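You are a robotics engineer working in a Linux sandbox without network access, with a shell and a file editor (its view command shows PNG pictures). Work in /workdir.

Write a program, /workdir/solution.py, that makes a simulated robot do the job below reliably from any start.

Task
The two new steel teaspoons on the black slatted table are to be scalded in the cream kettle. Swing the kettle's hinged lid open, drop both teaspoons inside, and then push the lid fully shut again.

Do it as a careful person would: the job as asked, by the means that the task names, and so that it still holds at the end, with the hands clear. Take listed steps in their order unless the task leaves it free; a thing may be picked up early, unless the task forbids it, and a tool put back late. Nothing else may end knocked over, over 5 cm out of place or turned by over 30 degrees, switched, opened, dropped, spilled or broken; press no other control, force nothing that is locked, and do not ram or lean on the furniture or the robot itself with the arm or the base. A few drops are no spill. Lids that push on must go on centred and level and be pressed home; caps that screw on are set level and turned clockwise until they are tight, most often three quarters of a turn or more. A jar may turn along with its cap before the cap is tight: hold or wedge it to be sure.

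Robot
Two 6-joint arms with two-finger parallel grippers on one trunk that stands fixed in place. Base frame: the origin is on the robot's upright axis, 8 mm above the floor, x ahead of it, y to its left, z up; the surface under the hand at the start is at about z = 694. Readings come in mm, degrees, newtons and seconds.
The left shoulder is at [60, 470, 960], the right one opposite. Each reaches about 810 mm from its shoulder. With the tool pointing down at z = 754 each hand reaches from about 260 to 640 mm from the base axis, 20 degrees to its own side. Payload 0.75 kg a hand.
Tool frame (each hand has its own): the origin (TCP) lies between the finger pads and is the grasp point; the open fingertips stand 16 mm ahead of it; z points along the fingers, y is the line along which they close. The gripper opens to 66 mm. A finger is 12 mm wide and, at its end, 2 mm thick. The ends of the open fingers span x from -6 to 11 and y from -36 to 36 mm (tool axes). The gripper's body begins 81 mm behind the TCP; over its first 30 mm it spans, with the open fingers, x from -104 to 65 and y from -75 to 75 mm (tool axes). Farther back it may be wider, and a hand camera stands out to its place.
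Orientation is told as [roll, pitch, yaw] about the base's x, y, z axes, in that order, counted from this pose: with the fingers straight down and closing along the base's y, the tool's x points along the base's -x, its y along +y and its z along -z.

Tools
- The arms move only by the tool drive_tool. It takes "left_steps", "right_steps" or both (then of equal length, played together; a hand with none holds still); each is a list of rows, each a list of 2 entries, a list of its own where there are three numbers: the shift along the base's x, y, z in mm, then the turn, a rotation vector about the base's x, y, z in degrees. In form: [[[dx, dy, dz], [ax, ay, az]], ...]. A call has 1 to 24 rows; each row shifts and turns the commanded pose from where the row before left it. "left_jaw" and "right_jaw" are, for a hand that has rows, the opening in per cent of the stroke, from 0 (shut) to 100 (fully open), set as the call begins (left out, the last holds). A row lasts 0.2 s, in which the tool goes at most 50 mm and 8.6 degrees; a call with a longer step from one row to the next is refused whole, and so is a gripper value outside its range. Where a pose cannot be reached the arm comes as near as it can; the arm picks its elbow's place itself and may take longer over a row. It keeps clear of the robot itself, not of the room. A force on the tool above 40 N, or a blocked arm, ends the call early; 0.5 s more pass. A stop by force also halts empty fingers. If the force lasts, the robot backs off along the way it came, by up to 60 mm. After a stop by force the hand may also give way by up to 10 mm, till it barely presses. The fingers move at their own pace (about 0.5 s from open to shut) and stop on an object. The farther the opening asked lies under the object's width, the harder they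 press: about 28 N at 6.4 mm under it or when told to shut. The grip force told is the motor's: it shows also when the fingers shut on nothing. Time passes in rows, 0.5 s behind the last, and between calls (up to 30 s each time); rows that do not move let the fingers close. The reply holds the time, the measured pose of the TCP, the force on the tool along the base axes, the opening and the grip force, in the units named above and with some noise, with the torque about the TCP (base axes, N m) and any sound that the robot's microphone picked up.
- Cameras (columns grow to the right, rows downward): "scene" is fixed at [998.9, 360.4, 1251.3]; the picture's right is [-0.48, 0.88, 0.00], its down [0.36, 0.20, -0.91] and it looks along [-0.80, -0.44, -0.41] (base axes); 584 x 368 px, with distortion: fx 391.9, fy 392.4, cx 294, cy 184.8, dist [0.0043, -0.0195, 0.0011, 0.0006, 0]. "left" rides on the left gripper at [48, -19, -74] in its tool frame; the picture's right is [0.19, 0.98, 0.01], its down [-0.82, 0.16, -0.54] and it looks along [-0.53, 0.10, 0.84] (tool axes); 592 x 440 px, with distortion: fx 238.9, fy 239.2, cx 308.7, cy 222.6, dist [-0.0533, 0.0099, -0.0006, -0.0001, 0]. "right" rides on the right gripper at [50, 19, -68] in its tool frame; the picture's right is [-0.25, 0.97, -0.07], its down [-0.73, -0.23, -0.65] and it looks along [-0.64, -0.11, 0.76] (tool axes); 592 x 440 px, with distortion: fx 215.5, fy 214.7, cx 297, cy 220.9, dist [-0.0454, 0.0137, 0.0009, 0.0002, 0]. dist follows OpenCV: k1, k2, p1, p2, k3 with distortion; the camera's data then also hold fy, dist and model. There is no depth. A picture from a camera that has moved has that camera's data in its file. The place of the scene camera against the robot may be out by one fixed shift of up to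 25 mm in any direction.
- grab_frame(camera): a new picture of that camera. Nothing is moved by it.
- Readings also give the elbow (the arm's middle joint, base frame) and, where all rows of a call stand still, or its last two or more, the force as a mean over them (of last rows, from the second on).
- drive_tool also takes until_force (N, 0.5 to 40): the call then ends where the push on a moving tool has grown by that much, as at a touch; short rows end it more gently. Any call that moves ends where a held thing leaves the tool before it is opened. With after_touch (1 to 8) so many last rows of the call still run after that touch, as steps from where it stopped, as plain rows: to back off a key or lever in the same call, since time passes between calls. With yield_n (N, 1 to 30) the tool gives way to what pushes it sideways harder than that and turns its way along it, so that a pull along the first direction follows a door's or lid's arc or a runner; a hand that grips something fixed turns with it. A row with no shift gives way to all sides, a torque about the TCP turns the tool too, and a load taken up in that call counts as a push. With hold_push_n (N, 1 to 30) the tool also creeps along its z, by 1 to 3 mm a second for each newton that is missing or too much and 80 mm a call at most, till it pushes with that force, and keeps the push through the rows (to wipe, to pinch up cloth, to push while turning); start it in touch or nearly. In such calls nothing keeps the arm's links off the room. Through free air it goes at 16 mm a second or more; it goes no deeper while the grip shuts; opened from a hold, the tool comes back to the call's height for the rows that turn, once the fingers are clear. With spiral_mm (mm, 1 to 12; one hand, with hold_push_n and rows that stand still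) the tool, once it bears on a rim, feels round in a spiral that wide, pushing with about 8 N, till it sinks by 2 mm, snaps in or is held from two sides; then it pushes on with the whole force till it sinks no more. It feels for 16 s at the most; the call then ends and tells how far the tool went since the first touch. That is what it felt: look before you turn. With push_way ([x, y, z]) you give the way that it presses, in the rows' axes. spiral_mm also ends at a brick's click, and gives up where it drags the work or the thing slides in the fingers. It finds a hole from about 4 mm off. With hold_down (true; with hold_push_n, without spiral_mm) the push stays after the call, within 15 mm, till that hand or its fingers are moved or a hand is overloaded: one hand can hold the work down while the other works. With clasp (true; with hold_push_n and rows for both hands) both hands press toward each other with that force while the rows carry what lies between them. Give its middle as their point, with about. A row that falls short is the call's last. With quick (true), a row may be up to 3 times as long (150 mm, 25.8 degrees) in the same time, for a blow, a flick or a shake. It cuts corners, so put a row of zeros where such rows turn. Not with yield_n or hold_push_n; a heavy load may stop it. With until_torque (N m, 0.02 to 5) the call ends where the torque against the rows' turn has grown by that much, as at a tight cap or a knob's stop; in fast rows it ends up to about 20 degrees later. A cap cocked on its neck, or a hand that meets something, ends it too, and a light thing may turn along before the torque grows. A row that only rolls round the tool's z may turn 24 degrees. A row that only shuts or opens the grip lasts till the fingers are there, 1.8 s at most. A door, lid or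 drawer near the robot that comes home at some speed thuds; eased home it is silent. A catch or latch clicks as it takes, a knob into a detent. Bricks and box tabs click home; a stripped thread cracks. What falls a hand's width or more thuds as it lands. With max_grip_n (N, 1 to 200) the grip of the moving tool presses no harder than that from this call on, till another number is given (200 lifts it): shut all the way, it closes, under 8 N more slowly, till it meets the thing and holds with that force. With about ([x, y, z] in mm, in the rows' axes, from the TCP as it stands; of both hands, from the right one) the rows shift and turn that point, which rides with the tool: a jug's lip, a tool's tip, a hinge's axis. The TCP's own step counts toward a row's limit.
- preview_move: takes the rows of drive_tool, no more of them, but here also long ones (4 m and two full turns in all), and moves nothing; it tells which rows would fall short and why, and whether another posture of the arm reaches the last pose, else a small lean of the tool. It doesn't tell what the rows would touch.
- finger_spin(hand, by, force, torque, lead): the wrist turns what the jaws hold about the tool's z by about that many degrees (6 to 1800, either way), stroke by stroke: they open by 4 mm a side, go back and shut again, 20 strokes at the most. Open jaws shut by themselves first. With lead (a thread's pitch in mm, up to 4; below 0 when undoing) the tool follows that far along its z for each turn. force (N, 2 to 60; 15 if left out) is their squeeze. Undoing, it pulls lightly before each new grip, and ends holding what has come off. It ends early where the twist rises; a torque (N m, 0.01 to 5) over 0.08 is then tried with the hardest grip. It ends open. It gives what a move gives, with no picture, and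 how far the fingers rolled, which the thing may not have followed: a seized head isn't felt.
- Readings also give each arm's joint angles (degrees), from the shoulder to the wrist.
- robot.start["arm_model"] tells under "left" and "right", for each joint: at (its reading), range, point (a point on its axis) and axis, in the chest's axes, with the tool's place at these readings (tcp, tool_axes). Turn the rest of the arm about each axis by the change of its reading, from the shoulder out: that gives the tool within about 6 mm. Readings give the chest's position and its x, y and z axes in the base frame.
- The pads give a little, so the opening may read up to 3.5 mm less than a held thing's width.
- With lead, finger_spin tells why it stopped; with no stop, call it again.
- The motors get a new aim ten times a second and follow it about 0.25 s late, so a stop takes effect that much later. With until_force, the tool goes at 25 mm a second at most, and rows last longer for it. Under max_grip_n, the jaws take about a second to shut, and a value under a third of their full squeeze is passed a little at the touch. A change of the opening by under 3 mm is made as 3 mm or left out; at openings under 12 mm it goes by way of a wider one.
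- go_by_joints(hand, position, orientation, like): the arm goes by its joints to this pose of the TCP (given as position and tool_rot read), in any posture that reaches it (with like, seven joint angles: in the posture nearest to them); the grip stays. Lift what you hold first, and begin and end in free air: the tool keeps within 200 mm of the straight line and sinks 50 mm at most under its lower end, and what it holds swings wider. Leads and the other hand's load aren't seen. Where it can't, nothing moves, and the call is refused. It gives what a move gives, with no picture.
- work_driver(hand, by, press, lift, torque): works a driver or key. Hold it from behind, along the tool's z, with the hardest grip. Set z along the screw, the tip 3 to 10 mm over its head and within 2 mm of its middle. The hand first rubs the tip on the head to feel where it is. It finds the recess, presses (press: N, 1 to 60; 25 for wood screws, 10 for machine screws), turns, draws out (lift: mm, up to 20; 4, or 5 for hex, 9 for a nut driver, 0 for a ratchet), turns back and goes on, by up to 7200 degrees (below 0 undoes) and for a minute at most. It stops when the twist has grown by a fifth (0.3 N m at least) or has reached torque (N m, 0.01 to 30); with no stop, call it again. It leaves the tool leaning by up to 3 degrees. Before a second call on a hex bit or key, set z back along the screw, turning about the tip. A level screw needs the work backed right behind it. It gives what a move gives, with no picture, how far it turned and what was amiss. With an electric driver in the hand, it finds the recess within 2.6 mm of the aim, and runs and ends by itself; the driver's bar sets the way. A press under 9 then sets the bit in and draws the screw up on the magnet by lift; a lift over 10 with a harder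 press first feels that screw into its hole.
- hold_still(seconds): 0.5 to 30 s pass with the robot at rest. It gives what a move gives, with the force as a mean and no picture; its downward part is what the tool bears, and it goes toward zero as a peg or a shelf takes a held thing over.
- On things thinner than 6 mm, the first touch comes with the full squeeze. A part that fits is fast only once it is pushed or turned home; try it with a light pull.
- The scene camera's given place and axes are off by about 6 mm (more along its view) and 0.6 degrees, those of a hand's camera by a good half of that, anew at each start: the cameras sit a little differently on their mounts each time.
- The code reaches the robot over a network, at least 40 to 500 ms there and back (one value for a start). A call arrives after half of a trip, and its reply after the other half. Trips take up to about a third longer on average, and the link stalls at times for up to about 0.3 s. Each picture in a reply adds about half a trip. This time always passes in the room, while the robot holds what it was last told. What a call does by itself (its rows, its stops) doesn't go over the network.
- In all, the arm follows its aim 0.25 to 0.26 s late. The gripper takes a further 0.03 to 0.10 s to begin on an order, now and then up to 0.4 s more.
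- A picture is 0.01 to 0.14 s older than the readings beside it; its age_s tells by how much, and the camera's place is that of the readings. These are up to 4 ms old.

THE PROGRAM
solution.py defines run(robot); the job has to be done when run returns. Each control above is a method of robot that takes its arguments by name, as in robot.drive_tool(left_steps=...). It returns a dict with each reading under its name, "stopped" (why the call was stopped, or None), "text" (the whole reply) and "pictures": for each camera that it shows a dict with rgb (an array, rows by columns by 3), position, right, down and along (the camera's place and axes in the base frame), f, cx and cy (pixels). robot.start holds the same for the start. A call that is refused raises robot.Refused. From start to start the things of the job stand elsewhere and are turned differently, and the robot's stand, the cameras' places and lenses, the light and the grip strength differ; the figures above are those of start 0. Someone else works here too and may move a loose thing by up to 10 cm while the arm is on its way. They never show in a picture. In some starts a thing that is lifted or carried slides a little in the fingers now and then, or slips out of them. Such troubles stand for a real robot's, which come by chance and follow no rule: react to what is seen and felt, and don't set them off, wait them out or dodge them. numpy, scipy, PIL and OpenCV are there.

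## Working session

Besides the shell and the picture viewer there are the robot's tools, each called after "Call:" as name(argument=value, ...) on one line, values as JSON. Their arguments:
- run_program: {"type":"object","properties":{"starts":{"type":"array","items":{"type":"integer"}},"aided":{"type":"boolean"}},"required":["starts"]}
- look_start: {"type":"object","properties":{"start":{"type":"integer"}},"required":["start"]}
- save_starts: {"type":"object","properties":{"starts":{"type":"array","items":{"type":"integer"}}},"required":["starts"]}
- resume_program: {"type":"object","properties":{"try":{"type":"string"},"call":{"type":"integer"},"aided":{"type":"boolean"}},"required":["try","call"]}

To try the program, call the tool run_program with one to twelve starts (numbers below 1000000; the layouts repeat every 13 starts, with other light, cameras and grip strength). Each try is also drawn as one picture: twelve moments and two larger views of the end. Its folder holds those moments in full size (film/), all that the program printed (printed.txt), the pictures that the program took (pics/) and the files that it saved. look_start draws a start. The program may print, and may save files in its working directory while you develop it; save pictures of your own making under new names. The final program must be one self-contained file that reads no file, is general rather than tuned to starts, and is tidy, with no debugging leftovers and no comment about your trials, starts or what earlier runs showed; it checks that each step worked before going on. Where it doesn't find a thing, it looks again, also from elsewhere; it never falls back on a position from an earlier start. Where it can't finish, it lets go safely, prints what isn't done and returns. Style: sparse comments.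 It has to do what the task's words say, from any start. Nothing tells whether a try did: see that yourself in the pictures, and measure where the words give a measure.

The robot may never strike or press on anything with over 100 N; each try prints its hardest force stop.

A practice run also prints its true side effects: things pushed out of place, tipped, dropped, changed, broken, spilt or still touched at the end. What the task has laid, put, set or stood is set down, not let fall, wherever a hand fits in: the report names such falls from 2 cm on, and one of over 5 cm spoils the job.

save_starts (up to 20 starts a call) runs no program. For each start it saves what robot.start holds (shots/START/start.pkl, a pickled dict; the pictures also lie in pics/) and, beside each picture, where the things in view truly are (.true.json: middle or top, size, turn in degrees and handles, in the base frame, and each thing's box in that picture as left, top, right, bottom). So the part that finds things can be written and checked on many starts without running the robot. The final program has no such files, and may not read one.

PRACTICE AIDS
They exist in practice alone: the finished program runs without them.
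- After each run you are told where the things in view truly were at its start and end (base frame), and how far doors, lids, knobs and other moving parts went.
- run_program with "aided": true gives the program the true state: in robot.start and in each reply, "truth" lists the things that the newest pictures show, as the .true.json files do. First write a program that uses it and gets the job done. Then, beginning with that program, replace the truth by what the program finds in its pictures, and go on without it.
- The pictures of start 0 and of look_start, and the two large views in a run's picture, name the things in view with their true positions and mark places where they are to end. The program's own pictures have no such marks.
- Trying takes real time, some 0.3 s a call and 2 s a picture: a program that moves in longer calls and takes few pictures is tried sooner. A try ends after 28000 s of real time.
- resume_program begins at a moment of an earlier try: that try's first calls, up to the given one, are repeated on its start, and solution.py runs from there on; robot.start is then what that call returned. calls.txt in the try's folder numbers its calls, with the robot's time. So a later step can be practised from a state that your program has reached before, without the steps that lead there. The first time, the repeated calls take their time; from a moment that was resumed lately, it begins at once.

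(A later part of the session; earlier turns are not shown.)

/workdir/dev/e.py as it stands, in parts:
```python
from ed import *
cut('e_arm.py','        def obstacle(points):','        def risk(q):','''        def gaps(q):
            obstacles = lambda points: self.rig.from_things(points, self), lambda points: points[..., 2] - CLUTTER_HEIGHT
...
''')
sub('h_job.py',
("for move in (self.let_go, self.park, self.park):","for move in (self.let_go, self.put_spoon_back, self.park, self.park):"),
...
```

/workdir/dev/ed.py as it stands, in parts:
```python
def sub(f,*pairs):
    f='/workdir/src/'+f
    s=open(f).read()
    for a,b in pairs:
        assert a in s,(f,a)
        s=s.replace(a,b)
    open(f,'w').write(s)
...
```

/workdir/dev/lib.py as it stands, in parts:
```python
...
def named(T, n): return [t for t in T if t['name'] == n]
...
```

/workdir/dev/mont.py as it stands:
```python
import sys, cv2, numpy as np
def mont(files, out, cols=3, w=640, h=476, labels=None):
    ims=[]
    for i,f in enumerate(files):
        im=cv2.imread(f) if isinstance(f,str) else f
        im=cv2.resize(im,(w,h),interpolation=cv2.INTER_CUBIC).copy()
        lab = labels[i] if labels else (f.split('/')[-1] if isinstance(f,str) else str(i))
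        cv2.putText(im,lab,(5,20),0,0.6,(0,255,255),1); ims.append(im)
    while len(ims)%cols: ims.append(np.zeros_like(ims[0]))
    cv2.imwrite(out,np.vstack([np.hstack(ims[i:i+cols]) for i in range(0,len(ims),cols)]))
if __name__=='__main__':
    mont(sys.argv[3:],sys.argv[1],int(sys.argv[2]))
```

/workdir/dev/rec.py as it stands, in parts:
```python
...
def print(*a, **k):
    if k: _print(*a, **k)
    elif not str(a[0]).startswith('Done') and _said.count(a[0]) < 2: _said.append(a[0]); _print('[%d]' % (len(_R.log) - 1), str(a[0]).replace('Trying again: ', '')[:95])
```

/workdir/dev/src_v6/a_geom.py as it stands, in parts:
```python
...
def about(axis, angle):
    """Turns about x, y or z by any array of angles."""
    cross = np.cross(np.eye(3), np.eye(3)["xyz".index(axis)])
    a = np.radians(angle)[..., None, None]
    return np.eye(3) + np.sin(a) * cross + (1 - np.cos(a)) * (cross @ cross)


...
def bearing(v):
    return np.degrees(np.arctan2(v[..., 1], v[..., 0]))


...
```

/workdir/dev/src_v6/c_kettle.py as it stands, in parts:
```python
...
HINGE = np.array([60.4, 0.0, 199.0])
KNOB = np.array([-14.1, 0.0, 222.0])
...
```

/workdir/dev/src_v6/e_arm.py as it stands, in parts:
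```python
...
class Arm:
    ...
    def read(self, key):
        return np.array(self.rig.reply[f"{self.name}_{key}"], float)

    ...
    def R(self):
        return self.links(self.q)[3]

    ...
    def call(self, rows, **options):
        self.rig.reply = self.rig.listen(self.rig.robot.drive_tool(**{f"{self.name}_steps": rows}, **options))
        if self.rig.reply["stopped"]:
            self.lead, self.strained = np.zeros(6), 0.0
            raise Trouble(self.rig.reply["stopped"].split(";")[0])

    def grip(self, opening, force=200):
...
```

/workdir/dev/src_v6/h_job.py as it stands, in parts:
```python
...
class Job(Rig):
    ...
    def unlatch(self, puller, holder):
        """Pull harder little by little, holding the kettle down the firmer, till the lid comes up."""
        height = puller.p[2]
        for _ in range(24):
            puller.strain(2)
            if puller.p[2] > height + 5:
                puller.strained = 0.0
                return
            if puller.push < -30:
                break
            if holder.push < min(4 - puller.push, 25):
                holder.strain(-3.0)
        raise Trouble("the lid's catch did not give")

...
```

Call:
run_program(starts=[100,101,102,103,104,105,106,107,108,109,110,111], aided=true)

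```text
start 100: the program ran to its end; ended at 659 s after 278 calls; force stops 0; side effects: none; picture: runs/034_start100/film.png
truly, at the start (base frame, mm): kettle lid middle [354.0, -170.0, 898.0], turned to -0.0 degrees (shut 0.0, open 82.0); teaspoon middle [399.0, 3.0, 706.0], turned 18.0 degrees; kettle middle [380.0, -179.0, 797.0], turned -18.0 degrees; teaspoon middle [376.0, 108.0, 706.0], turned -37.0 degrees; kettle switch middle [374.0, -278.0, 721.0], turned to -0.0 degrees (shut 0.0, open 14.0)
truly, at the end (base frame, mm): kettle lid middle [341.0, -168.0, 898.0], turned to -0.0 degrees (shut 0.0, open 82.0); kettle middle [369.0, -168.0, 797.0], turned 2.0 degrees; teaspoon middle [357.0, -173.0, 767.0], turned 151.0 degrees; paper cup middle [408.0, -679.0, 755.0], turned -45.0 degrees
truly, parts that move: kettle lid turns from 0 (shut) to 82 (open) degrees: -0 at the start, -0 to 82 on the way, -0 at the end; kettle switch turns from 0 (shut) to 14 (open) degrees: -0 at the start, -0 to -0 on the way, 0 at the end
[92] the lid did not stay open
[189] stopped in row 16 (left hand): the held thing left the tool
[212] stopped in row 6 (right hand): the held thing left the tool

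start 101: the program ran to its end; ended at 647 s after 288 calls; force stops 0; side effects: none; picture: runs/034_start101/film.png
truly, at the start (base frame, mm): kettle lid middle [450.0, -201.0, 909.0], turned to -0.0 degrees (shut 0.0, open 82.0); teaspoon middle [370.0, 98.0, 717.0], turned 104.0 degrees; kettle middle [454.0, -174.0, 808.0], turned 82.0 degrees; teaspoon middle [421.0, 276.0, 717.0], turned -101.0 degrees
truly, at the end (base frame, mm): kettle lid middle [437.0, -194.0, 909.0], turned to -0.0 degrees (shut 0.0, open 82.0); teaspoon middle [455.0, -201.0, 734.0], turned 85.0 degrees; kettle middle [442.0, -167.0, 808.0], turned 80.0 degrees; paper cup middle [471.0, -645.0, 766.0], turned -94.0 degrees
truly, parts that move: kettle lid turns from 0 (shut) to 82 (open) degrees: -0 at the start, -0 to 82 on the way, -0 at the end; kettle switch turns from 0 (shut) to 14 (open) degrees: -0 at the start, -0 to -0 on the way, 0 at the end
[120] the lid did not stay open

start 102: the program ran to its end; ended at 610 s after 277 calls; force stops 1, the hardest at 40 N; side effects: none; picture: runs/034_start102/film.png
truly, at the start (base frame, mm): kettle lid middle [418.0, -245.0, 896.0], turned to -0.0 degrees (shut 0.0, open 82.0); teaspoon middle [388.0, 4.0, 705.0], turned 156.0 degrees; kettle middle [390.0, -247.0, 796.0], turned -176.0 degrees; teaspoon middle [508.0, 23.0, 705.0], turned -98.0 degrees; kettle switch middle [360.0, -152.0, 720.0], turned to -0.0 degrees (shut 0.0, open 14.0)
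truly, at the end (base frame, mm): kettle lid middle [412.0, -244.0, 896.0], turned to -0.0 degrees (shut 0.0, open 82.0); kettle middle [385.0, -248.0, 796.0], turned -171.0 degrees; teaspoon middle [435.0, -217.0, 777.0], turned -101.0 degrees; paper cup middle [465.0, -685.0, 754.0], turned -73.0 degrees
truly, parts that move: kettle lid turns from 0 (shut) to 82 (open) degrees: -0 at the start, -0 to 82 on the way, -0 at the end; kettle switch turns from 0 (shut) to 14 (open) degrees: -0 at the start, -0 to -0 on the way, 0 at the end
[106] stopped in row 4 (left hand): the force on the tool passed its limit at 40 N (the readings are

start 103: the program ran to its end; ended at 528 s after 216 calls; force stops 0; side effects: none; picture: runs/034_start103/film.png
truly, at the start (base frame, mm): kettle lid middle [409.0, -189.0, 902.0], turned to -0.0 degrees (shut 0.0, open 82.0); teaspoon middle [392.0, 54.0, 710.0], turned -32.0 degrees; kettle middle [409.0, -217.0, 801.0], turned -89.0 degrees; teaspoon middle [353.0, 177.0, 710.0], turned 26.0 degrees; kettle switch middle [313.0, -242.0, 725.0], turned to -0.0 degrees (shut 0.0, open 14.0)
truly, at the end (base frame, mm): kettle lid middle [411.0, -190.0, 902.0], turned to -0.0 degrees (shut 0.0, open 82.0); teaspoon middle [427.0, -193.0, 728.0], turned 66.0 degrees; kettle middle [411.0, -218.0, 801.0], turned -88.0 degrees; teaspoon middle [408.0, -186.0, 724.0], turned 135.0 degrees; paper cup middle [375.0, -591.0, 759.0], turned -105.0 degrees
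truly, parts that move: kettle lid turns from 0 (shut) to 82 (open) degrees: -0 at the start, -0 to 82 on the way, -0 at the end; kettle switch turns from 0 (shut) to 14 (open) degrees: -0 at the start, -0 to -0 on the way, 0 at the end

start 104: the program ran to its end; ended at 645 s after 237 calls; force stops 0; side effects: none; picture: runs/034_start104/film.png
truly, at the start (base frame, mm): kettle lid middle [456.0, -113.0, 908.0], turned to -0.0 degrees (shut 0.0, open 82.0); teaspoon middle [457.0, 121.0, 716.0], turned 3.0 degrees; kettle middle [441.0, -90.0, 807.0], turned 123.0 degrees; teaspoon middle [328.0, 269.0, 716.0], turned 35.0 degrees; paper cup middle [473.0, -597.0, 765.0], turned -87.0 degrees; kettle switch middle [509.0, -17.0, 731.0], turned to -0.0 degrees (shut 0.0, open 14.0)
truly, at the end (base frame, mm): kettle lid middle [451.0, -116.0, 908.0], turned to -0.0 degrees (shut 0.0, open 82.0); kettle middle [438.0, -91.0, 807.0], turned 119.0 degrees; paper cup middle [473.0, -597.0, 765.0], turned -87.0 degrees
truly, parts that move: kettle lid turns from 0 (shut) to 82 (open) degrees: -0 at the start, -0 to 82 on the way, -0 at the end; kettle switch turns from 0 (shut) to 14 (open) degrees: -0 at the start, -0 to -0 on the way, 0 at the end
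[153] stopped in row 10 (left hand): the held thing left the tool

start 105: the program ran to its end; ended at 644 s after 272 calls; force stops 0; side effects: none; picture: runs/034_start105/film.png
truly, at the start (base frame, mm): kettle lid middle [367.0, -168.0, 891.0], turned to -0.0 degrees (shut 0.0, open 82.0); teaspoon middle [359.0, 71.0, 699.0], turned -68.0 degrees; kettle middle [391.0, -154.0, 790.0], turned 32.0 degrees; teaspoon middle [365.0, 280.0, 699.0], turned -1.0 degrees; kettle switch middle [462.0, -223.0, 714.0], turned to -0.0 degrees (shut 0.0, open 14.0)
truly, at the end (base frame, mm): kettle lid middle [364.0, -167.0, 891.0], turned to -0.0 degrees (shut 0.0, open 82.0); kettle middle [388.0, -152.0, 790.0], turned 33.0 degrees; paper cup middle [494.0, -580.0, 749.0], turned -51.0 degrees
truly, parts that move: kettle lid turns from 0 (shut) to 82 (open) degrees: -0 at the start, -0 to 82 on the way, -0 at the end; kettle switch turns from 0 (shut) to 14 (open) degrees: -0 at the start, -0 to -0 on the way, 0 at the end
[132] the fingers missed the teaspoon

start 106: the program ran to its end; ended at 556 s after 238 calls; force stops 0; side effects: none; picture: runs/034_start106/film.png
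truly, at the start (base frame, mm): kettle lid middle [501.0, -285.0, 892.0], turned to -0.0 degrees (shut 0.0, open 82.0); teaspoon middle [417.0, -25.0, 700.0], turned 49.0 degrees; kettle middle [509.0, -258.0, 791.0], turned 75.0 degrees; teaspoon middle [414.0, 162.0, 700.0], turned -50.0 degrees
truly, at the end (base frame, mm): kettle lid middle [498.0, -282.0, 892.0], turned to -0.0 degrees (shut 0.0, open 82.0); teaspoon middle [493.0, -303.0, 761.0], turned 64.0 degrees; kettle middle [507.0, -256.0, 791.0], turned 73.0 degrees; teaspoon middle [488.0, -272.0, 715.0], turned 39.0 degrees; paper cup middle [408.0, -734.0, 749.0], turned -71.0 degrees
truly, parts that move: kettle lid turns from 0 (shut) to 82 (open) degrees: -0 at the start, -0 to 82 on the way, -0 at the end; kettle switch turns from 0 (shut) to 14 (open) degrees: -0 at the start, -0 to -0 on the way, 0 at the end

start 107: the program ran to its end; ended at 415 s after 175 calls; force stops 0; side effects: none; picture: runs/034_start107/film.png
truly, at the start (base frame, mm): kettle lid middle [485.0, -35.0, 894.0], turned to -0.0 degrees (shut 0.0, open 82.0); teaspoon middle [382.0, 188.0, 703.0], turned -56.0 degrees; kettle middle [478.0, -62.0, 794.0], turned -104.0 degrees; teaspoon middle [306.0, 234.0, 703.0], turned -86.0 degrees; kettle switch middle [378.0, -62.0, 718.0], turned to -0.0 degrees (shut 0.0, open 14.0)
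truly, at the end (base frame, mm): kettle lid middle [488.0, -25.0, 894.0], turned to -0.0 degrees (shut 0.0, open 82.0); kettle middle [481.0, -52.0, 794.0], turned -102.0 degrees; teaspoon middle [489.0, -19.0, 717.0], turned 124.0 degrees
truly, parts that move: kettle lid turns from 0 (shut) to 82 (open) degrees: -0 at the start, -0 to 82 on the way, -0 at the end; kettle switch turns from 0 (shut) to 14 (open) degrees: -0 at the start, -0 to -0 on the way, 0 at the end

start 108: the program ran to its end; ended at 548 s after 239 calls; force stops 0; side effects: none; picture: runs/034_start108/film.png
truly, at the start (base frame, mm): kettle lid middle [496.0, -257.0, 908.0], turned to -0.0 degrees (shut 0.0, open 82.0); teaspoon middle [365.0, 91.0, 716.0], turned -18.0 degrees; kettle middle [493.0, -229.0, 807.0], turned 97.0 degrees; teaspoon middle [452.0, 241.0, 716.0], turned 119.0 degrees
truly, at the end (base frame, mm): kettle lid middle [495.0, -257.0, 908.0], turned to -0.0 degrees (shut 0.0, open 82.0); kettle middle [492.0, -229.0, 807.0], turned 96.0 degrees; teaspoon middle [483.0, -257.0, 732.0], turned 68.0 degrees; paper cup middle [391.0, -663.0, 765.0], turned -108.0 degrees
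truly, parts that move: kettle lid turns from 0 (shut) to 82 (open) degrees: -0 at the start, -0 to 82 on the way, -0 at the end; kettle switch turns from 0 (shut) to 14 (open) degrees: -0 at the start, -0 to -0 on the way, 0 at the end

start 109: the program ran to its end; ended at 550 s after 198 calls; force stops 0; side effects: none; picture: runs/034_start109/film.png
truly, at the start (base frame, mm): kettle lid middle [488.0, -12.0, 896.0], turned to -0.0 degrees (shut 0.0, open 82.0); teaspoon middle [318.0, 114.0, 704.0], turned -79.0 degrees; kettle middle [488.0, -40.0, 795.0], turned -90.0 degrees; teaspoon middle [382.0, 246.0, 704.0], turned -74.0 degrees; paper cup middle [488.0, -570.0, 753.0], turned -87.0 degrees
truly, at the end (base frame, mm): kettle lid middle [444.0, -34.0, 896.0], turned to -0.0 degrees (shut 0.0, open 82.0); teaspoon middle [447.0, -57.0, 774.0], turned 69.0 degrees; kettle middle [445.0, -62.0, 795.0], turned -87.0 degrees; paper cup middle [488.0, -570.0, 753.0], turned -87.0 degrees
truly, parts that move: kettle lid turns from 0 (shut) to 82 (open) degrees: -0 at the start, -0 to 82 on the way, -0 at the end; kettle switch turns from 0 (shut) to 14 (open) degrees: -0 at the start, -0 to -0 on the way, 0 at the end
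[44] the kettle has moved
[111] stopped in row 5 (left hand): the held thing left the tool

start 110: the program ran to its end; ended at 480 s after 202 calls; force stops 0; side effects: none; picture: runs/034_start110/film.png
truly, at the start (base frame, mm): kettle lid middle [437.0, -203.0, 905.0], turned to -0.0 degrees (shut 0.0, open 82.0); teaspoon middle [435.0, -49.0, 713.0], turned -26.0 degrees; kettle middle [465.0, -210.0, 804.0], turned -14.0 degrees; teaspoon middle [437.0, 118.0, 713.0], turned -42.0 degrees; kettle switch middle [465.0, -310.0, 728.0], turned to -0.0 degrees (shut 0.0, open 14.0)
truly, at the end (base frame, mm): kettle lid middle [407.0, -296.0, 905.0], turned to -0.0 degrees (shut 0.0, open 82.0); kettle middle [433.0, -305.0, 804.0], turned -18.0 degrees; teaspoon middle [400.0, -299.0, 728.0], turned -178.0 degrees; kettle switch middle [426.0, -404.0, 728.0], turned to 0.0 degrees (shut 0.0, open 14.0); paper cup middle [446.0, -738.0, 763.0], turned -118.0 degrees
truly, parts that move: kettle lid turns from 0 (shut) to 82 (open) degrees: -0 at the start, -0 to 82 on the way, -0 at the end; kettle switch turns from 0 (shut) to 14 (open) degrees: -0 at the start, -0 to -0 on the way, 0 at the end

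start 111: the program ran to its end; ended at 475 s after 179 calls; force stops 0; side effects: none; picture: runs/034_start111/film.png
truly, at the start (base frame, mm): kettle lid middle [401.0, -64.0, 907.0], turned to -0.0 degrees (shut 0.0, open 82.0); teaspoon middle [297.0, 100.0, 715.0], turned -11.0 degrees; kettle middle [375.0, -54.0, 806.0], turned 160.0 degrees; teaspoon middle [419.0, 200.0, 715.0], turned -106.0 degrees; kettle switch middle [385.0, 45.0, 730.0], turned to -0.0 degrees (shut 0.0, open 14.0)
truly, at the end (base frame, mm): kettle lid middle [401.0, -69.0, 907.0], turned to -0.0 degrees (shut 0.0, open 82.0); teaspoon middle [428.0, -39.0, 790.0], turned 70.0 degrees; kettle middle [375.0, -59.0, 806.0], turned 161.0 degrees; paper cup middle [379.0, -671.0, 764.0], turned -67.0 degrees
truly, parts that move: kettle lid turns from 0 (shut) to 82 (open) degrees: -0 at the start, -0 to 82 on the way, -0 at the end; kettle switch turns from 0 (shut) to 14 (open) degrees: -0 at the start, -0 to -0 on the way, 0 at the end
```

```bash
cd /workdir/dev && cat t72.out; python ver.py '034_*'; cat tr.sh t70.py t71.py
```

```text
034_start100 tilt 5 F 28 in 2 last outside 237 of 279 167:thud 167:drop(5.6) 189:thud 238:thud 238:drop(5.9) 264:click
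034_start101 tilt 1 F 29 in 2 last outside 224 of 289 199:thud 199:drop(5.5) 225:thud 225:drop(5.9) 256:click
034_start102 tilt 4 F 31 in 2 last outside 218 of 278 194:thud 194:drop(5.6) 219:thud 219:drop(1.6) 244:click
034_start103 tilt 1 F 27 in 2 last outside 140 of 217 116:thud 116:drop(6.2) 141:drop(6.0) 205:click
034_start104 tilt 1 F 26 in 2 last outside 180 of 238 135:thud 135:drop(5.4) 181:thud 181:drop(6.1) 207:click
034_start105 tilt 2 F 27 in 2 last outside 183 of 273 156:thud 156:drop(5.6) 184:drop(5.3) 239:click
034_start106 tilt 1 F 31 in 2 last outside 161 of 239 142:thud 142:drop(5.9) 162:thud 162:drop(5.5) 198:click
034_start107 tilt 3 F 27 in 2 last outside 133 of 176 112:thud 112:drop(5.9) 134:thud 134:drop(5.9) 160:click
034_start108 tilt 2 F 31 in 2 last outside 173 of 240 148:thud 148:drop(5.6) 174:thud 174:drop(5.6) 206:click
034_start109 tilt 3 F 29 in 2 last outside 159 of 199 138:thud 138:drop(5.3) 160:thud 160:drop(5.8) 187:click
034_start110 tilt 1 F 26 in 2 last outside 158 of 203 115:thud 115:drop(5.6) 141:lay(5.9) 159:thud 159:drop(5.9) 189:click
034_start111 tilt 1 F 29 in 2 last outside 138 of 180 114:thud 114:drop(5.8) 139:thud 139:drop(5.8) 167:click
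#!/bin/bash
# tr.sh run from to
awk -v a=${2:-0} -v b=${3:-9999} '{n=substr($1,2,length($1)-2)+0; k=$1 $2; if(n>=a&&n<=b&&!($2=="kettle"&&k==last))print; last=k}' /workdir/runs/$1/trace.txt | tr -s ' ' | cut -c1-${4:-130}
from lib import *
log=pickle.load(open(f'/workdir/runs/{sys.argv[1]}/log.pkl','rb'))
for i in range(int(sys.argv[2]),int(sys.argv[3])+1):
    n,kw,o=log[i]
    for h in('left','right'):
        if h+'_steps' in kw: print(i,h[0],len(kw[h+'_steps']),o[h+'_position'],o[h+'_gripper_width'],o[h+'_wrist_force'],(o['stopped'] or '')[11:18],o.get('heard') or '',*[(t['name'][-3:],*map(int,t['centre']),t.get('tilt',t.get('now'))) for t in o['truth'] if t['name'] in('teaspoon','kettle lid')])
from lib import *
import re
A=[]
for d in sorted(sum((glob.glob('/workdir/runs/'+g) for g in sys.argv[1:]),[])):
    if '025_start72' in d: continue
    log=pickle.load(open(d+'/log.pkl','rb')); L=open(d+'/trace.txt').read().split('\n')
    for j,l in enumerate(L):
        if '> swing' in l and l.endswith('83.00') and 'drive' in L[j+3]:
            i=int(L[j+3][1:].split(']')[0]); T=[log[k][2]['truth'] for k in(i-1,i,i+1,i+2)]
            lid=[named(t,'kettle lid')[0] for t in T]; k=[named(t,'kettle')[0] for t in T]
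            R=about('z',bearing(np.array(lid[2]['axis']))-90)
            hold=[float(x) for x in re.findall(r'-?\d+\.',l.split('[')[2].split(']')[0])]
            off=[float(x) for x in L[j+3].split('[')[2].split(']')[0].split()]
            A.append([int(d.split('start')[1]),*hold,k[1]['tilt'],*[x['now'] for x in lid],*((np.array(lid[1]['pivot'])-lid[2]['pivot'])@R),*off])
A=np.array(A); np.set_printoptions(precision=1); print(len(A)); print(np.percentile(A[:,4:],[0,5,25,50,75,95,100],axis=0)); print(A[(A[:,8]<79)|(A[:,4]>2)])
```

```bash
cd /workdir/dev && ./tr.sh 034_start100 62 93 190; echo; ./tr.sh 034_start101 90 121 190
```

```text
[62] settle right off [-0.3 -0.9 -1.6] F [-9.4 -6.5 0.7] w 45.0
[63] kettle scene (0.19 [ 345.3 -169.3 -16.8 0.5] 0.00) err [-5.9 1.2] 0.1 true lid -0.0
[64] learn right [ 0.2 -0.3 0.2 0.3 1.1 -3.6] [ 0.2 -0. -0. ] [ -0.2 -0.8 700.2] res [-0.1 -0.3 0. ] 1.0
[64] kettle right (0.11 [ 344.5 -168.8 -17.8 0.5] 0.00) err [-6.7 1.7] -0.9 true lid -0.0
[64] align right [ -1. -0.2 700.2]
[66] settle right off [-0.5 1.2 0.2] F [-10. -8.4 1.5] w 45.0
[67] pinch 22.7
[74] unlatch F [-1.7 -5.3 -5.1]
[75] > swing right [-75. -40. 0.] 5 18.00
[77] drive right off [-4.1 5. -2.5] dq [ 0.8 0.4 0.3 1.3 -0.9 -0.7] lid [14.6] [0]
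[81] > swing right [-75. -40. 0.] 18.00 83.00
[83] drive right off [ 0.3 -0.5 -0.9] dq [-0. 0.1 -0.1 -0.3 0. 0.5] lid [34.0] [3]
[84] drive right off [ 0.4 -1. 1.4] dq [-0.2 -0.3 0.4 0.3 -0. 0.2] lid [54.4] [4]
[85] drive right off [2.9 2.6 5.4] dq [ 0.1 0.1 -1.1 0.8 0.3 0.5] lid [71.4] [5]
[89] kettle scene (0.16 [ 333.1 -161.2 3. 1.8] 0.00) err [-4.6 4. ] 4.7 true lid 2.8
[92] learn right [ 0.1 -0.3 0.2 0.3 1.1 -3.7] [ 0.2 0. -0. ] [ -1. -0.2 699.8] res [ 0.1 -0. -0. ] -1.4
[92] kettle right (0.25 [ 329.6 -164.9 -3. 9. ] 0.00) err [-8.1 0.3] -1.3 true lid 2.8
[92] > stand_back 
[93] > open_lid 

[90] settle right off [ 0.4 0.3 -0.4] F [13.4 3.7 -5.7] w 44.8
[91] pinch 22.6
[102] unlatch F [ 3.3 -3.2 -14.7]
[103] > swing right [-75. -60. 0.] 5 18.00
[105] drive right off [-2.6 2.6 0.7] dq [ 0.4 -0.1 0.4 0.8 -0.2 -0.8] lid [9.3] [0]
[108] > swing right [-75. -60. 0.] 18.00 83.00
[110] drive right off [-2.7 3.3 1.4] dq [ 0.5 -0.3 0.1 0.1 -0.3 -0.3] lid [32.1] [0]
[111] drive right off [0. 1.5 2.6] dq [ 0.1 -0.5 0.5 0.6 -0.5 0. ] lid [55.3] [1]
[112] drive right off [ 0.3 -0.1 3.4] dq [-0. -0.4 0.2 0.4 -0. -0.3] lid [73.2] [1]
[117] kettle scene (0.18 [ 464.9 -202. -15.5 7.2] 0.00) err [ 15.5 -15.5] -1.6 true lid 2.9
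[120] learn right [-1. 0. 0.3 -0.8 -0.5 -4.3] [-0. -0. -0.] [ -5.2 3. 710.8] res [ 0.1 0.4 -0.1] 0.5
[120] kettle right (0.23 [ 457.9 -197.5 -15. 4.8] 0.00) err [ 8.5 -11. ] -1.1 true lid 2.9
[120] > stand_back 
[121] > open_lid 
```

```bash
cd /workdir/dev && grep -E "swing|drive|unlatch|pinch|slide" ../runs/034_start100/trace.txt ../runs/034_start101/trace.txt -h | tr -s ' ' | sed 's/dq \[[^]]*\]//' | cut -c1-120; python t71.py '02[1-6]_*' '03[234]_*'
```

```text
[67] pinch 22.7
[74] unlatch F [-1.7 -5.3 -5.1]
[75] > swing right [-75. -40. 0.] 5 18.00
[77] drive right off [-4.1 5. -2.5]  lid [14.6] [0]
[81] > swing right [-75. -40. 0.] 18.00 83.00
[83] drive right off [ 0.3 -0.5 -0.9]  lid [34.0] [3]
[84] drive right off [ 0.4 -1. 1.4]  lid [54.4] [4]
[85] drive right off [2.9 2.6 5.4]  lid [71.4] [5]
[119] pinch 21.2
[128] unlatch F [ 3.3 -3.9 -9.2]
[129] > swing right [-75. -50. 0.] 5 18.00
[131] drive right off [0.5 4.6 0.8]  lid [19.1] [0]
[134] > swing right [-75. -50. 0.] 18.00 83.00
[136] drive right off [-1.9 1.5 0.7]  lid [41.3] [0]
[137] drive right off [ 1.2 -1.2 2.4]  lid [62.3] [2]
[138] drive right off [-0.1 2.3 3.4]  lid [82.0] [1]
[253] pinch 22.7
[253] > swing right [75. 50. 0.] 82.00 4
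[255] drive right off [-2. -0.5 2.8]  lid [51.8] [0]
[256] drive right off [-1.4 -0.7 2.9]  lid [25.2] [0]
[257] drive right off [-1.7 -0.6 2. ]  lid [2.5] [0]
[44] > slide_kettle K[ 451.3 -193.2 -18. 0. ]
[54] pinch 23.2
[56] drive right off [-0.1 -1.3 -7.5]  lid [-0.0] [0]
[91] pinch 22.6
[102] unlatch F [ 3.3 -3.2 -14.7]
[103] > swing right [-75. -60. 0.] 5 18.00
[105] drive right off [-2.6 2.6 0.7]  lid [9.3] [0]
[108] > swing right [-75. -60. 0.] 18.00 83.00
[110] drive right off [-2.7 3.3 1.4]  lid [32.1] [0]
[111] drive right off [0. 1.5 2.6]  lid [55.3] [1]
[112] drive right off [ 0.3 -0.1 3.4]  lid [73.2] [1]
[150] pinch 22.4
[159] unlatch F [ 4.5 -2.8 -10.9]
[160] > swing right [-75. -60. 0.] 5 18.00
[162] drive right off [ 0.7 2.3 -0.1]  lid [19.6] [0]
[165] > swing right [-75. -60. 0.] 18.00 83.00
[167] drive right off [-1.8 1. -0.2]  lid [43.1] [0]
[168] drive right off [1.6 1. 0.2]  lid [69.6] [0]
[169] drive right off [-0.5 -0.6 0.4]  lid [82.0] [1]
[243] pinch 22.6
[243] > swing right [-90. -60. 0.] 82.00 4
[245] drive right off [ 1.1 -0.8 0.3]  lid [51.6] [0]
[246] drive right off [-1.1 -1.7 1.1]  lid [25.3] [0]
[247] drive right off [-1.4 0.2 4. ]  lid [5.2] [0]
[268] > slide_kettle K[ 455.7 -213.9 82. 0. ]
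[277] pinch 23.2
[279] drive right off [-0.6 -0.9 -5.2]  lid [-0.0] [0]
97
[[  0.   39.4  60.6   2.8   2.8  -0.8 -24.3   0.   -6.4  -3.3  -0.1]
 [  0.   57.5  77.5  75.5  75.5   0.   -5.3   0.   -2.5  -2.4   0.4]
 [  0.   62.3  82.   81.8  81.8   0.3  -1.1   0.   -0.4  -0.9   1.7]
 [  1.   66.4  82.   81.9  81.9   3.4   0.    0.    0.9  -0.2   2.4]
 [  2.   69.3  82.   81.9  81.9   6.    0.9   1.    2.    0.7   3.1]
 [  3.   72.3  82.   82.   82.   11.    2.9   1.    3.    2.1   4.6]
 [  6.   80.4  82.   82.   82.   24.7   5.4   2.    4.3   4.4   5.4]]
[[  27.    75.   -50.     0.     3.    78.1   82.    76.2   76.2   11.2    1.9    1.    -6.4    0.3    2.4]
 [  66.    75.   -50.     0.     3.    69.5   82.    75.5   75.5   15.3    3.4    1.     4.1    0.     2.4]
 [  83.   -30.   -30.    10.     3.    61.6   82.    81.8   81.8   10.9   -1.1    0.     4.3    1.7    0.4]
 [1045.   -15.   -20.    10.     3.    68.2   82.    81.8   81.8    9.8    5.4    0.     1.4    2.1    1.2]
 [1052.   -15.   -10.     0.     6.    39.4   60.6   82.    82.    21.1   -0.9    0.     0.3    0.3    3. ]
 [1057.   -75.   -40.     0.     3.    58.    74.7   81.8   81.8    2.5   -4.5    2.     0.2    0.8    2.9]
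 [  87.   -75.   -40.     0.     3.    59.    74.4   81.9   81.9   10.   -15.5    2.    -0.3    0.2    3.1]
 [  92.    75.   -50.     0.     3.    69.4   82.    75.5   75.5    9.8   -1.2    0.     1.9    0.2    1.7]
 [  92.  -105.    50.     0.     3.    70.6   82.     2.9    2.9   14.8    2.7    0.     2.5   -0.4    0.4]
 [  92.    75.   -50.     0.     2.    69.9   82.    75.5   75.5    9.7    2.6    0.     2.4   -0.1    1.8]
 [ 100.   -75.   -40.     0.     5.    54.4   71.4    2.8    2.8   24.7  -24.3    1.     2.9    2.6    5.4]
 [ 101.   -75.   -60.     0.     1.    55.3   73.2    2.9    2.9    1.9   -3.6    1.     0.3   -0.1    3.4]]
```

```bash
cd /workdir/dev && ./tr.sh 034_start102 84 108 170; python t70.py 034_start102 94 108; cat t72.out
```

```text
[85] kettle scene (0.21 [ 417.5 -236.6 -117. 0.2] 0.00) err [0.2 3.5] -0.2 true lid -0.0
[86] learn right [ 0.2 0. 0. 1.4 -0.5 -1.4] [ 0.3 -0.1 -0. ] [ -0.5 1.5 697.7] res [-0. 0.2 -0. ] -0.7
[86] kettle right (0.14 [ 417. -236.1 -115.8 0.2] 0.00) err [-0.3 4. ] 1.1 true lid -0.0
[86] align right [ -1. 2. 697.7]
[87] settle right off [-0.6 0.1 1.7] F [4. 0.4 7. ] w 45.0
[88] kettle scene (0.20 [ 417.5 -236.6 -117. 0.2] 0.00) err [0.2 3.5] -0.2 true lid -0.0
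[89] learn right [ 0.2 0. 0. 1.4 -0.5 -1.4] [ 0.3 -0.1 -0. ] [ -1. 2. 697.6] res [0. 0. 0.1] -0.4
[89] kettle right (0.15 [ 417. -236.3 -117.2 0.2] 0.00) err [-0.3 3.8] -0.4 true lid -0.0
[89] align right [ -1.5 2.2 697.6]
[90] settle right off [ 0.5 0.2 -1.2] F [3.9 1.7 6.3] w 45.0
[91] pinch 21.4
[106] > stand_back 
94 r 4 [423.7, -231.8, 921.3] 21.4 [7.1, 4.9, 3.8]   ('lid', 417, -242, 896, -0.0) ('oon', 388, 4, 705, 0) ('oon', 508, 23, 705, 0)
95 r 4 [423.7, -231.8, 921.3] 21.4 [2.2, -0.9, -1.3]   ('lid', 417, -242, 896, 0.0) ('oon', 388, 4, 705, 0) ('oon', 508, 23, 705, 0)
96 r 4 [423.7, -231.8, 921.3] 21.4 [-3.8, -3.4, -7.8]   ('lid', 417, -242, 896, 0.0) ('oon', 388, 4, 705, 0) ('oon', 508, 23, 705, 0)
97 r 4 [423.7, -231.8, 921.3] 21.4 [-3.3, -4.2, -5.1]   ('lid', 417, -242, 896, 0.0) ('oon', 388, 4, 705, 0) ('oon', 508, 23, 705, 0)
98 r 4 [423.7, -231.8, 921.3] 21.2 [-1.4, -3.3, -7.2]   ('lid', 417, -242, 896, 0.0) ('oon', 388, 4, 705, 0) ('oon', 508, 23, 705, 0)
99 r 4 [423.7, -231.8, 921.3] 21.2 [-2.0, -3.2, -8.1]   ('lid', 417, -242, 896, 0.0) ('oon', 388, 4, 705, 0) ('oon', 508, 23, 705, 0)
100 r 4 [423.7, -231.8, 921.3] 21.2 [-6.6, -6.3, -11.1]   ('lid', 417, -242, 896, 0.0) ('oon', 388, 4, 705, 0) ('oon', 508, 23, 705, 0)
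101 r 4 [423.9, -231.6, 921.3] 21.2 [-3.4, -4.4, -11.3]   ('lid', 417, -242, 897, 0.1) ('oon', 388, 4, 705, 0) ('oon', 508, 23, 705, 0)
102 r 4 [424.0, -231.6, 921.4] 21.2 [-10.5, -7.4, -18.9]   ('lid', 417, -242, 897, 0.1) ('oon', 388, 4, 705, 0) ('oon', 508, 23, 705, 0)
103 l 4 [446.9, -160.3, 902.5] 0.0 [-4.6, 4.1, 24.4]   ('lid', 417, -242, 897, 0.1) ('oon', 388, 4, 705, 0) ('oon', 508, 23, 705, 0)
104 r 4 [424.1, -231.4, 921.5] 21.2 [-8.1, -6.6, -18.6]   ('lid', 417, -242, 897, 0.1) ('oon', 388, 4, 705, 0) ('oon', 508, 23, 705, 0)
105 r 4 [424.2, -231.4, 921.6] 21.2 [-8.3, -6.2, -20.8]   ('lid', 417, -242, 897, 0.2) ('oon', 388, 4, 705, 0) ('oon', 508, 23, 705, 0)
106 l 4 [445.5, -161.1, 903.3] 0.0 [2.3, -4.8, -0.5] row 4 (  ('lid', 419, -242, 897, 0.1) ('oon', 388, 4, 705, 0) ('oon', 508, 23, 705, 0)
107 r 4 [425.4, -230.0, 921.3] 21.2 [-0.5, -0.2, 12.2]   ('lid', 419, -241, 896, -0.0) ('oon', 388, 4, 705, 0) ('oon', 508, 23, 705, 0)
108 r 4 [425.4, -230.1, 921.3] 21.2 [2.0, 1.3, 25.4]   ('lid', 419, -241, 896, -0.0) ('oon', 388, 4, 705, 0) ('oon', 508, 23, 705, 0)
multiprocessing.pool.RemoteTraceback: 
"""
Traceback (most recent call last):
  File "/workdir/dev/t72.py", line 10, in work
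    g=find_kettle(scene,*scene.args)
  File "<string>", line 445, in find_kettle
  File "<string>", line 99, in patch
  File "<string>", line 93, in placed
IndexError: index 2 is out of bounds for axis 1 with size 2
"""

The above exception was the direct cause of the following exception:

Traceback (most recent call last):
  File "/workdir/dev/t72.py", line 29, in <module>
    with Pool() as P: R=sum(P.map(work,runs,1),[])
                            ~~~~~^^^^^^^^^^^^^
IndexError: index 2 is out of bounds for axis 1 with size 2
```

```bash
cd /workdir/dev && grep -E "unlatch|press" ../runs/034_start102/trace.txt | tr -s ' '; cat > t73.py <<'E'
from lib import *
A=[]
for d in sorted(sum((glob.glob('/workdir/runs/'+g) for g in sys.argv[1:]),[])):
    if '025_start72' in d: continue
    log=pickle.load(open(d+'/log.pkl','rb')); L=open(d+'/trace.txt').read().split('\n')
    idx=lambda l:int(l[1:].split(']')[0])
    for j,l in enumerate(L):
        if 'unlatch' in l:
            i0,i1=idx(L[j-1]),idx(l); h=L[j+1].split()[3]; o='left' if h=='right' else 'right'
            hold=[float(x) for x in L[j+1].split('[')[2].split(']')[0].split()]
            F=[log[i][2][h+'_wrist_force'][2] for i in range(i0,i1+1)]; H=[log[i][2][o+'_wrist_force'][2] for i in range(i0,i1+1)]
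            n=sum(h+'_steps' in log[i][1] for i in range(i0+1,i1+1))
            def rel(i):
                r=log[i][2]; t=named(r['truth'],'kettle lid')[0]; R=about('z',bearing(np.array(t['axis']))-90)
                return (np.array(t['pivot'])+R@about('y',t['now'])@(KNOB-HINGE)-r[h+'_position'])@R, t['now'], np.array(t['pivot'])@R
            dr=[x for x in L[j+1:j+9] if 'drive' in x]
            if len(dr)<4: continue
            a,b,c=rel(i0),rel(i1),rel(idx(dr[0]))
            A.append([int(d.split('start')[1]),*hold,n,min(F),max(H),*(b[0]-a[0]),*(c[0]-a[0]),a[0][2],c[1],rel(idx(dr[1]))[1],rel(idx(dr[2]))[1]])
A=np.array(A); np.set_printoptions(precision=1); print(len(A)); print(np.percentile(A[:,4:],[0,5,25,50,75,95,100],axis=0)); print(A[(A[:,4]>13)|(A[:,-1]<59.5)])
print('sideways',(np.abs(np.sin(np.radians(A[:,1])))>.8).sum())
E
python t73.py '02[1-6]_*' '03[234]_*'
```

```text
[82] press left True F [ 3.9 -5.2 18.9] strained -6 tip [ 445.8 -177.3 201.6]
[134] press left True F [-12.7 13.2 18.5] strained -6 tip [ 434.2 -179.4 200.9]
[157] unlatch F [ -2.9 -5.4 -13. ]
[244] press right True F [-7.2 -5.7 10.7] strained -9 tip [ 410.6 -224.3 206.6]Traceback (most recent call last):
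  File "/workdir/dev/t73.py", line 9, in <module>
    i0,i1=idx(L[j-1]),idx(l); h=L[j+1].split()[3]; o='left' if h=='right' else 'right'
                                ~~~~~~~~~~~~~~^^^
IndexError: list index out of range
```

```bash
cd /workdir/dev && sed -i "s/if 'unlatch' in l:/if 'unlatch' in l and 'swing' in L[j+1]:/" t73.py && python t73.py '02[1-6]_*' '03[234]_*'; grep -A1 unlatch ../runs/0{2[1-6],3[234]}_*/trace.txt | grep stand_back; python t70.py 034_start102 143 158 | cut -c1-100
```

```text
97
[[  4.  -23.3  16.7  -0.7  -2.4  -1.9  -3.9  -3.1  -8.3 -12.2   9.3  31.9  39.4]
 [  5.  -18.8  17.7  -0.2  -1.9  -0.4  -2.8  -2.4  -1.5  -9.6  14.5  35.9  57.5]
 [  6.  -15.1  19.6   0.3  -0.8   0.6  -0.5  -1.3   0.   -5.7  16.9  38.9  62.3]
 [  7.  -12.5  21.3   0.7  -0.4   1.2   0.3  -0.4   0.9  -2.8  19.9  41.3  66.4]
 [  9.  -10.3  23.8   1.    0.4   1.8   1.4   0.7   2.2  -0.2  21.8  44.7  69.3]
 [ 12.   -8.4  26.9   1.6   1.2   2.6   3.5   2.2   4.4  10.2  24.   47.4  72.3]
 [ 14.   -5.9  31.9   2.1   2.3   3.8   4.5   3.9   5.9  13.5  26.1  55.6  80.4]]
[[  78.  -135.    40.   -20.     6.    -7.3   21.5    1.2    0.4    1.7   -0.5   -0.2   -1.    -7.2   20.3   37.9   58.8]
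 [  80.   -75.   -50.     0.    11.   -22.    29.2    0.1   -0.8   -0.6   -1.3   -1.1   -3.5   -7.1   13.5   36.1   55.1]
 [1052.   -15.   -10.     0.     8.   -14.7   20.4    0.     0.2   -0.1   -3.2   -0.3    0.9   -9.5   15.9   39.    39.4]
 [1057.   -75.   -40.     0.     8.   -14.7   19.5    1.2   -1.8    1.8    1.4    1.2    4.3    6.5   14.7   36.    58. ]
 [1062.   -75.   -40.     0.     8.   -11.4   21.3    0.7   -0.8    0.5    0.4   -1.     3.2   -1.4   15.8   36.1   58.9]
 [  87.   -75.   -40.     0.    11.   -12.2   20.3    0.7   -1.5    0.    -0.2    0.2    1.1   -2.7   16.8   37.2   59. ]
 [  88.   -75.   -50.     0.     8.    -9.9   17.8    0.3   -0.3   -0.1   -0.4   -0.8   -0.6   -4.5   14.7   36.8   59.4]
 [  90.   -15.   -10.     0.    14.   -17.2   24.1    0.8    0.4    0.8   -0.9   -0.2    1.5   -6.2   18.8   38.9   50.8]
 [ 100.   -75.   -40.     0.     7.    -8.2   18.3    0.3   -0.7    0.3    0.4   -0.7    4.1   -1.9   14.6   34.    54.4]
 [ 101.   -75.   -60.     0.    10.   -18.5   23.8    1.     1.2   -1.9   -3.3    0.3   -8.3   -3.9    9.3   32.1   55.3]
 [ 103.   -15.   -10.     0.    14.   -18.8   26.7    0.4   -0.1    0.9    0.    -1.8    1.2   -4.8   18.1   40.9   63. ]]
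sideways 54
../runs/026_start83/trace.txt-[82] > stand_back 
143 r 4 [412.0, -233.9, 924.3] 22.4 [0.8, -1.7, 5.8]   ('lid', 405, -244, 896, -0.0) ('oon', 388, 4,
144 r 4 [412.0, -233.9, 924.3] 22.4 [14.5, 6.0, 10.2]   ('lid', 405, -244, 896, -0.0) ('oon', 388, 4
145 r 4 [412.0, -233.9, 924.3] 22.4 [8.4, 4.1, 4.8]   ('lid', 405, -244, 896, -0.0) ('oon', 388, 4, 
146 r 4 [411.9, -233.9, 924.3] 22.4 [9.4, 3.3, 0.5]   ('lid', 405, -244, 896, -0.0) ('oon', 388, 4, 
147 r 4 [411.9, -234.0, 924.3] 22.4 [0.2, -2.2, -6.5]   ('lid', 405, -244, 896, -0.0) ('oon', 388, 4
148 r 4 [411.9, -234.0, 924.3] 22.4 [2.3, -0.6, -6.3]   ('lid', 405, -244, 896, 0.0) ('oon', 388, 4,
149 r 4 [411.9, -234.0, 924.3] 22.4 [2.3, -0.5, -7.6]   ('lid', 405, -244, 896, 0.0) ('oon', 388, 4,
150 r 4 [411.9, -234.0, 924.3] 22.4 [2.6, 0.6, -10.5]   ('lid', 405, -244, 896, 0.1) ('oon', 388, 4,
151 r 4 [411.9, -234.0, 924.3] 22.4 [-1.4, -2.5, -12.9]   ('lid', 405, -244, 896, 0.1) ('oon', 388, 
152 r 4 [411.9, -234.0, 924.4] 22.4 [1.2, -1.5, -14.2]   ('lid', 405, -244, 897, 0.1) ('oon', 388, 4
153 r 4 [411.8, -234.1, 924.6] 22.4 [-9.3, -6.3, -23.3]   ('lid', 405, -244, 897, 0.2) ('oon', 388, 
154 l 4 [436.0, -162.9, 904.4] 0.0 [-9.4, 9.2, 22.7]   ('lid', 405, -244, 897, 0.2) ('oon', 388, 4, 
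155 r 4 [411.7, -233.7, 924.9] 22.4 [-4.2, -3.4, -21.2]   ('lid', 405, -244, 897, 0.6) ('oon', 388, 
156 l 4 [437.7, -161.6, 904.2] 0.0 [-7.3, 10.7, 28.7]   ('lid', 406, -243, 901, 4.1) ('oon', 388, 4,
157 r 4 [413.0, -234.1, 930.7] 22.4 [-2.9, -5.4, -13.0]   ('lid', 407, -243, 902, 4.7) ('oon', 388, 
158 l 4 [438.7, -158.8, 904.4] 0.0 [7.1, -8.1, 8.5]   ('lid', 407, -240, 904, 6.1) ('oon', 388, 4, 7
```

```bash
cd /workdir/dev && cat > e2.py <<'E'
from ed import *
sub('e_arm.py',('''        if self.rig.reply["stopped"]:
            self.lead, self.strained = np.zeros(6), 0.0
''','''        if self.rig.reply["stopped"]:
            for arm in self.rig.arms:
                arm.lead, arm.strained = np.zeros(6), 0.0
'''))
sub('h_job.py',('if puller.push < -30:','if puller.push < -33:'))
E
python e2.py && ./mk.sh dev/dbg.py && python style.py; (OMP_NUM_THREADS=1 OPENBLAS_NUM_THREADS=1 nohup python t72.py '032_*' > t72.out 2>&1 &) ; df -h /workdir | tail -1
```

```text
unused ['run']
/dev/vda        252G   13G   69G  16% /
```

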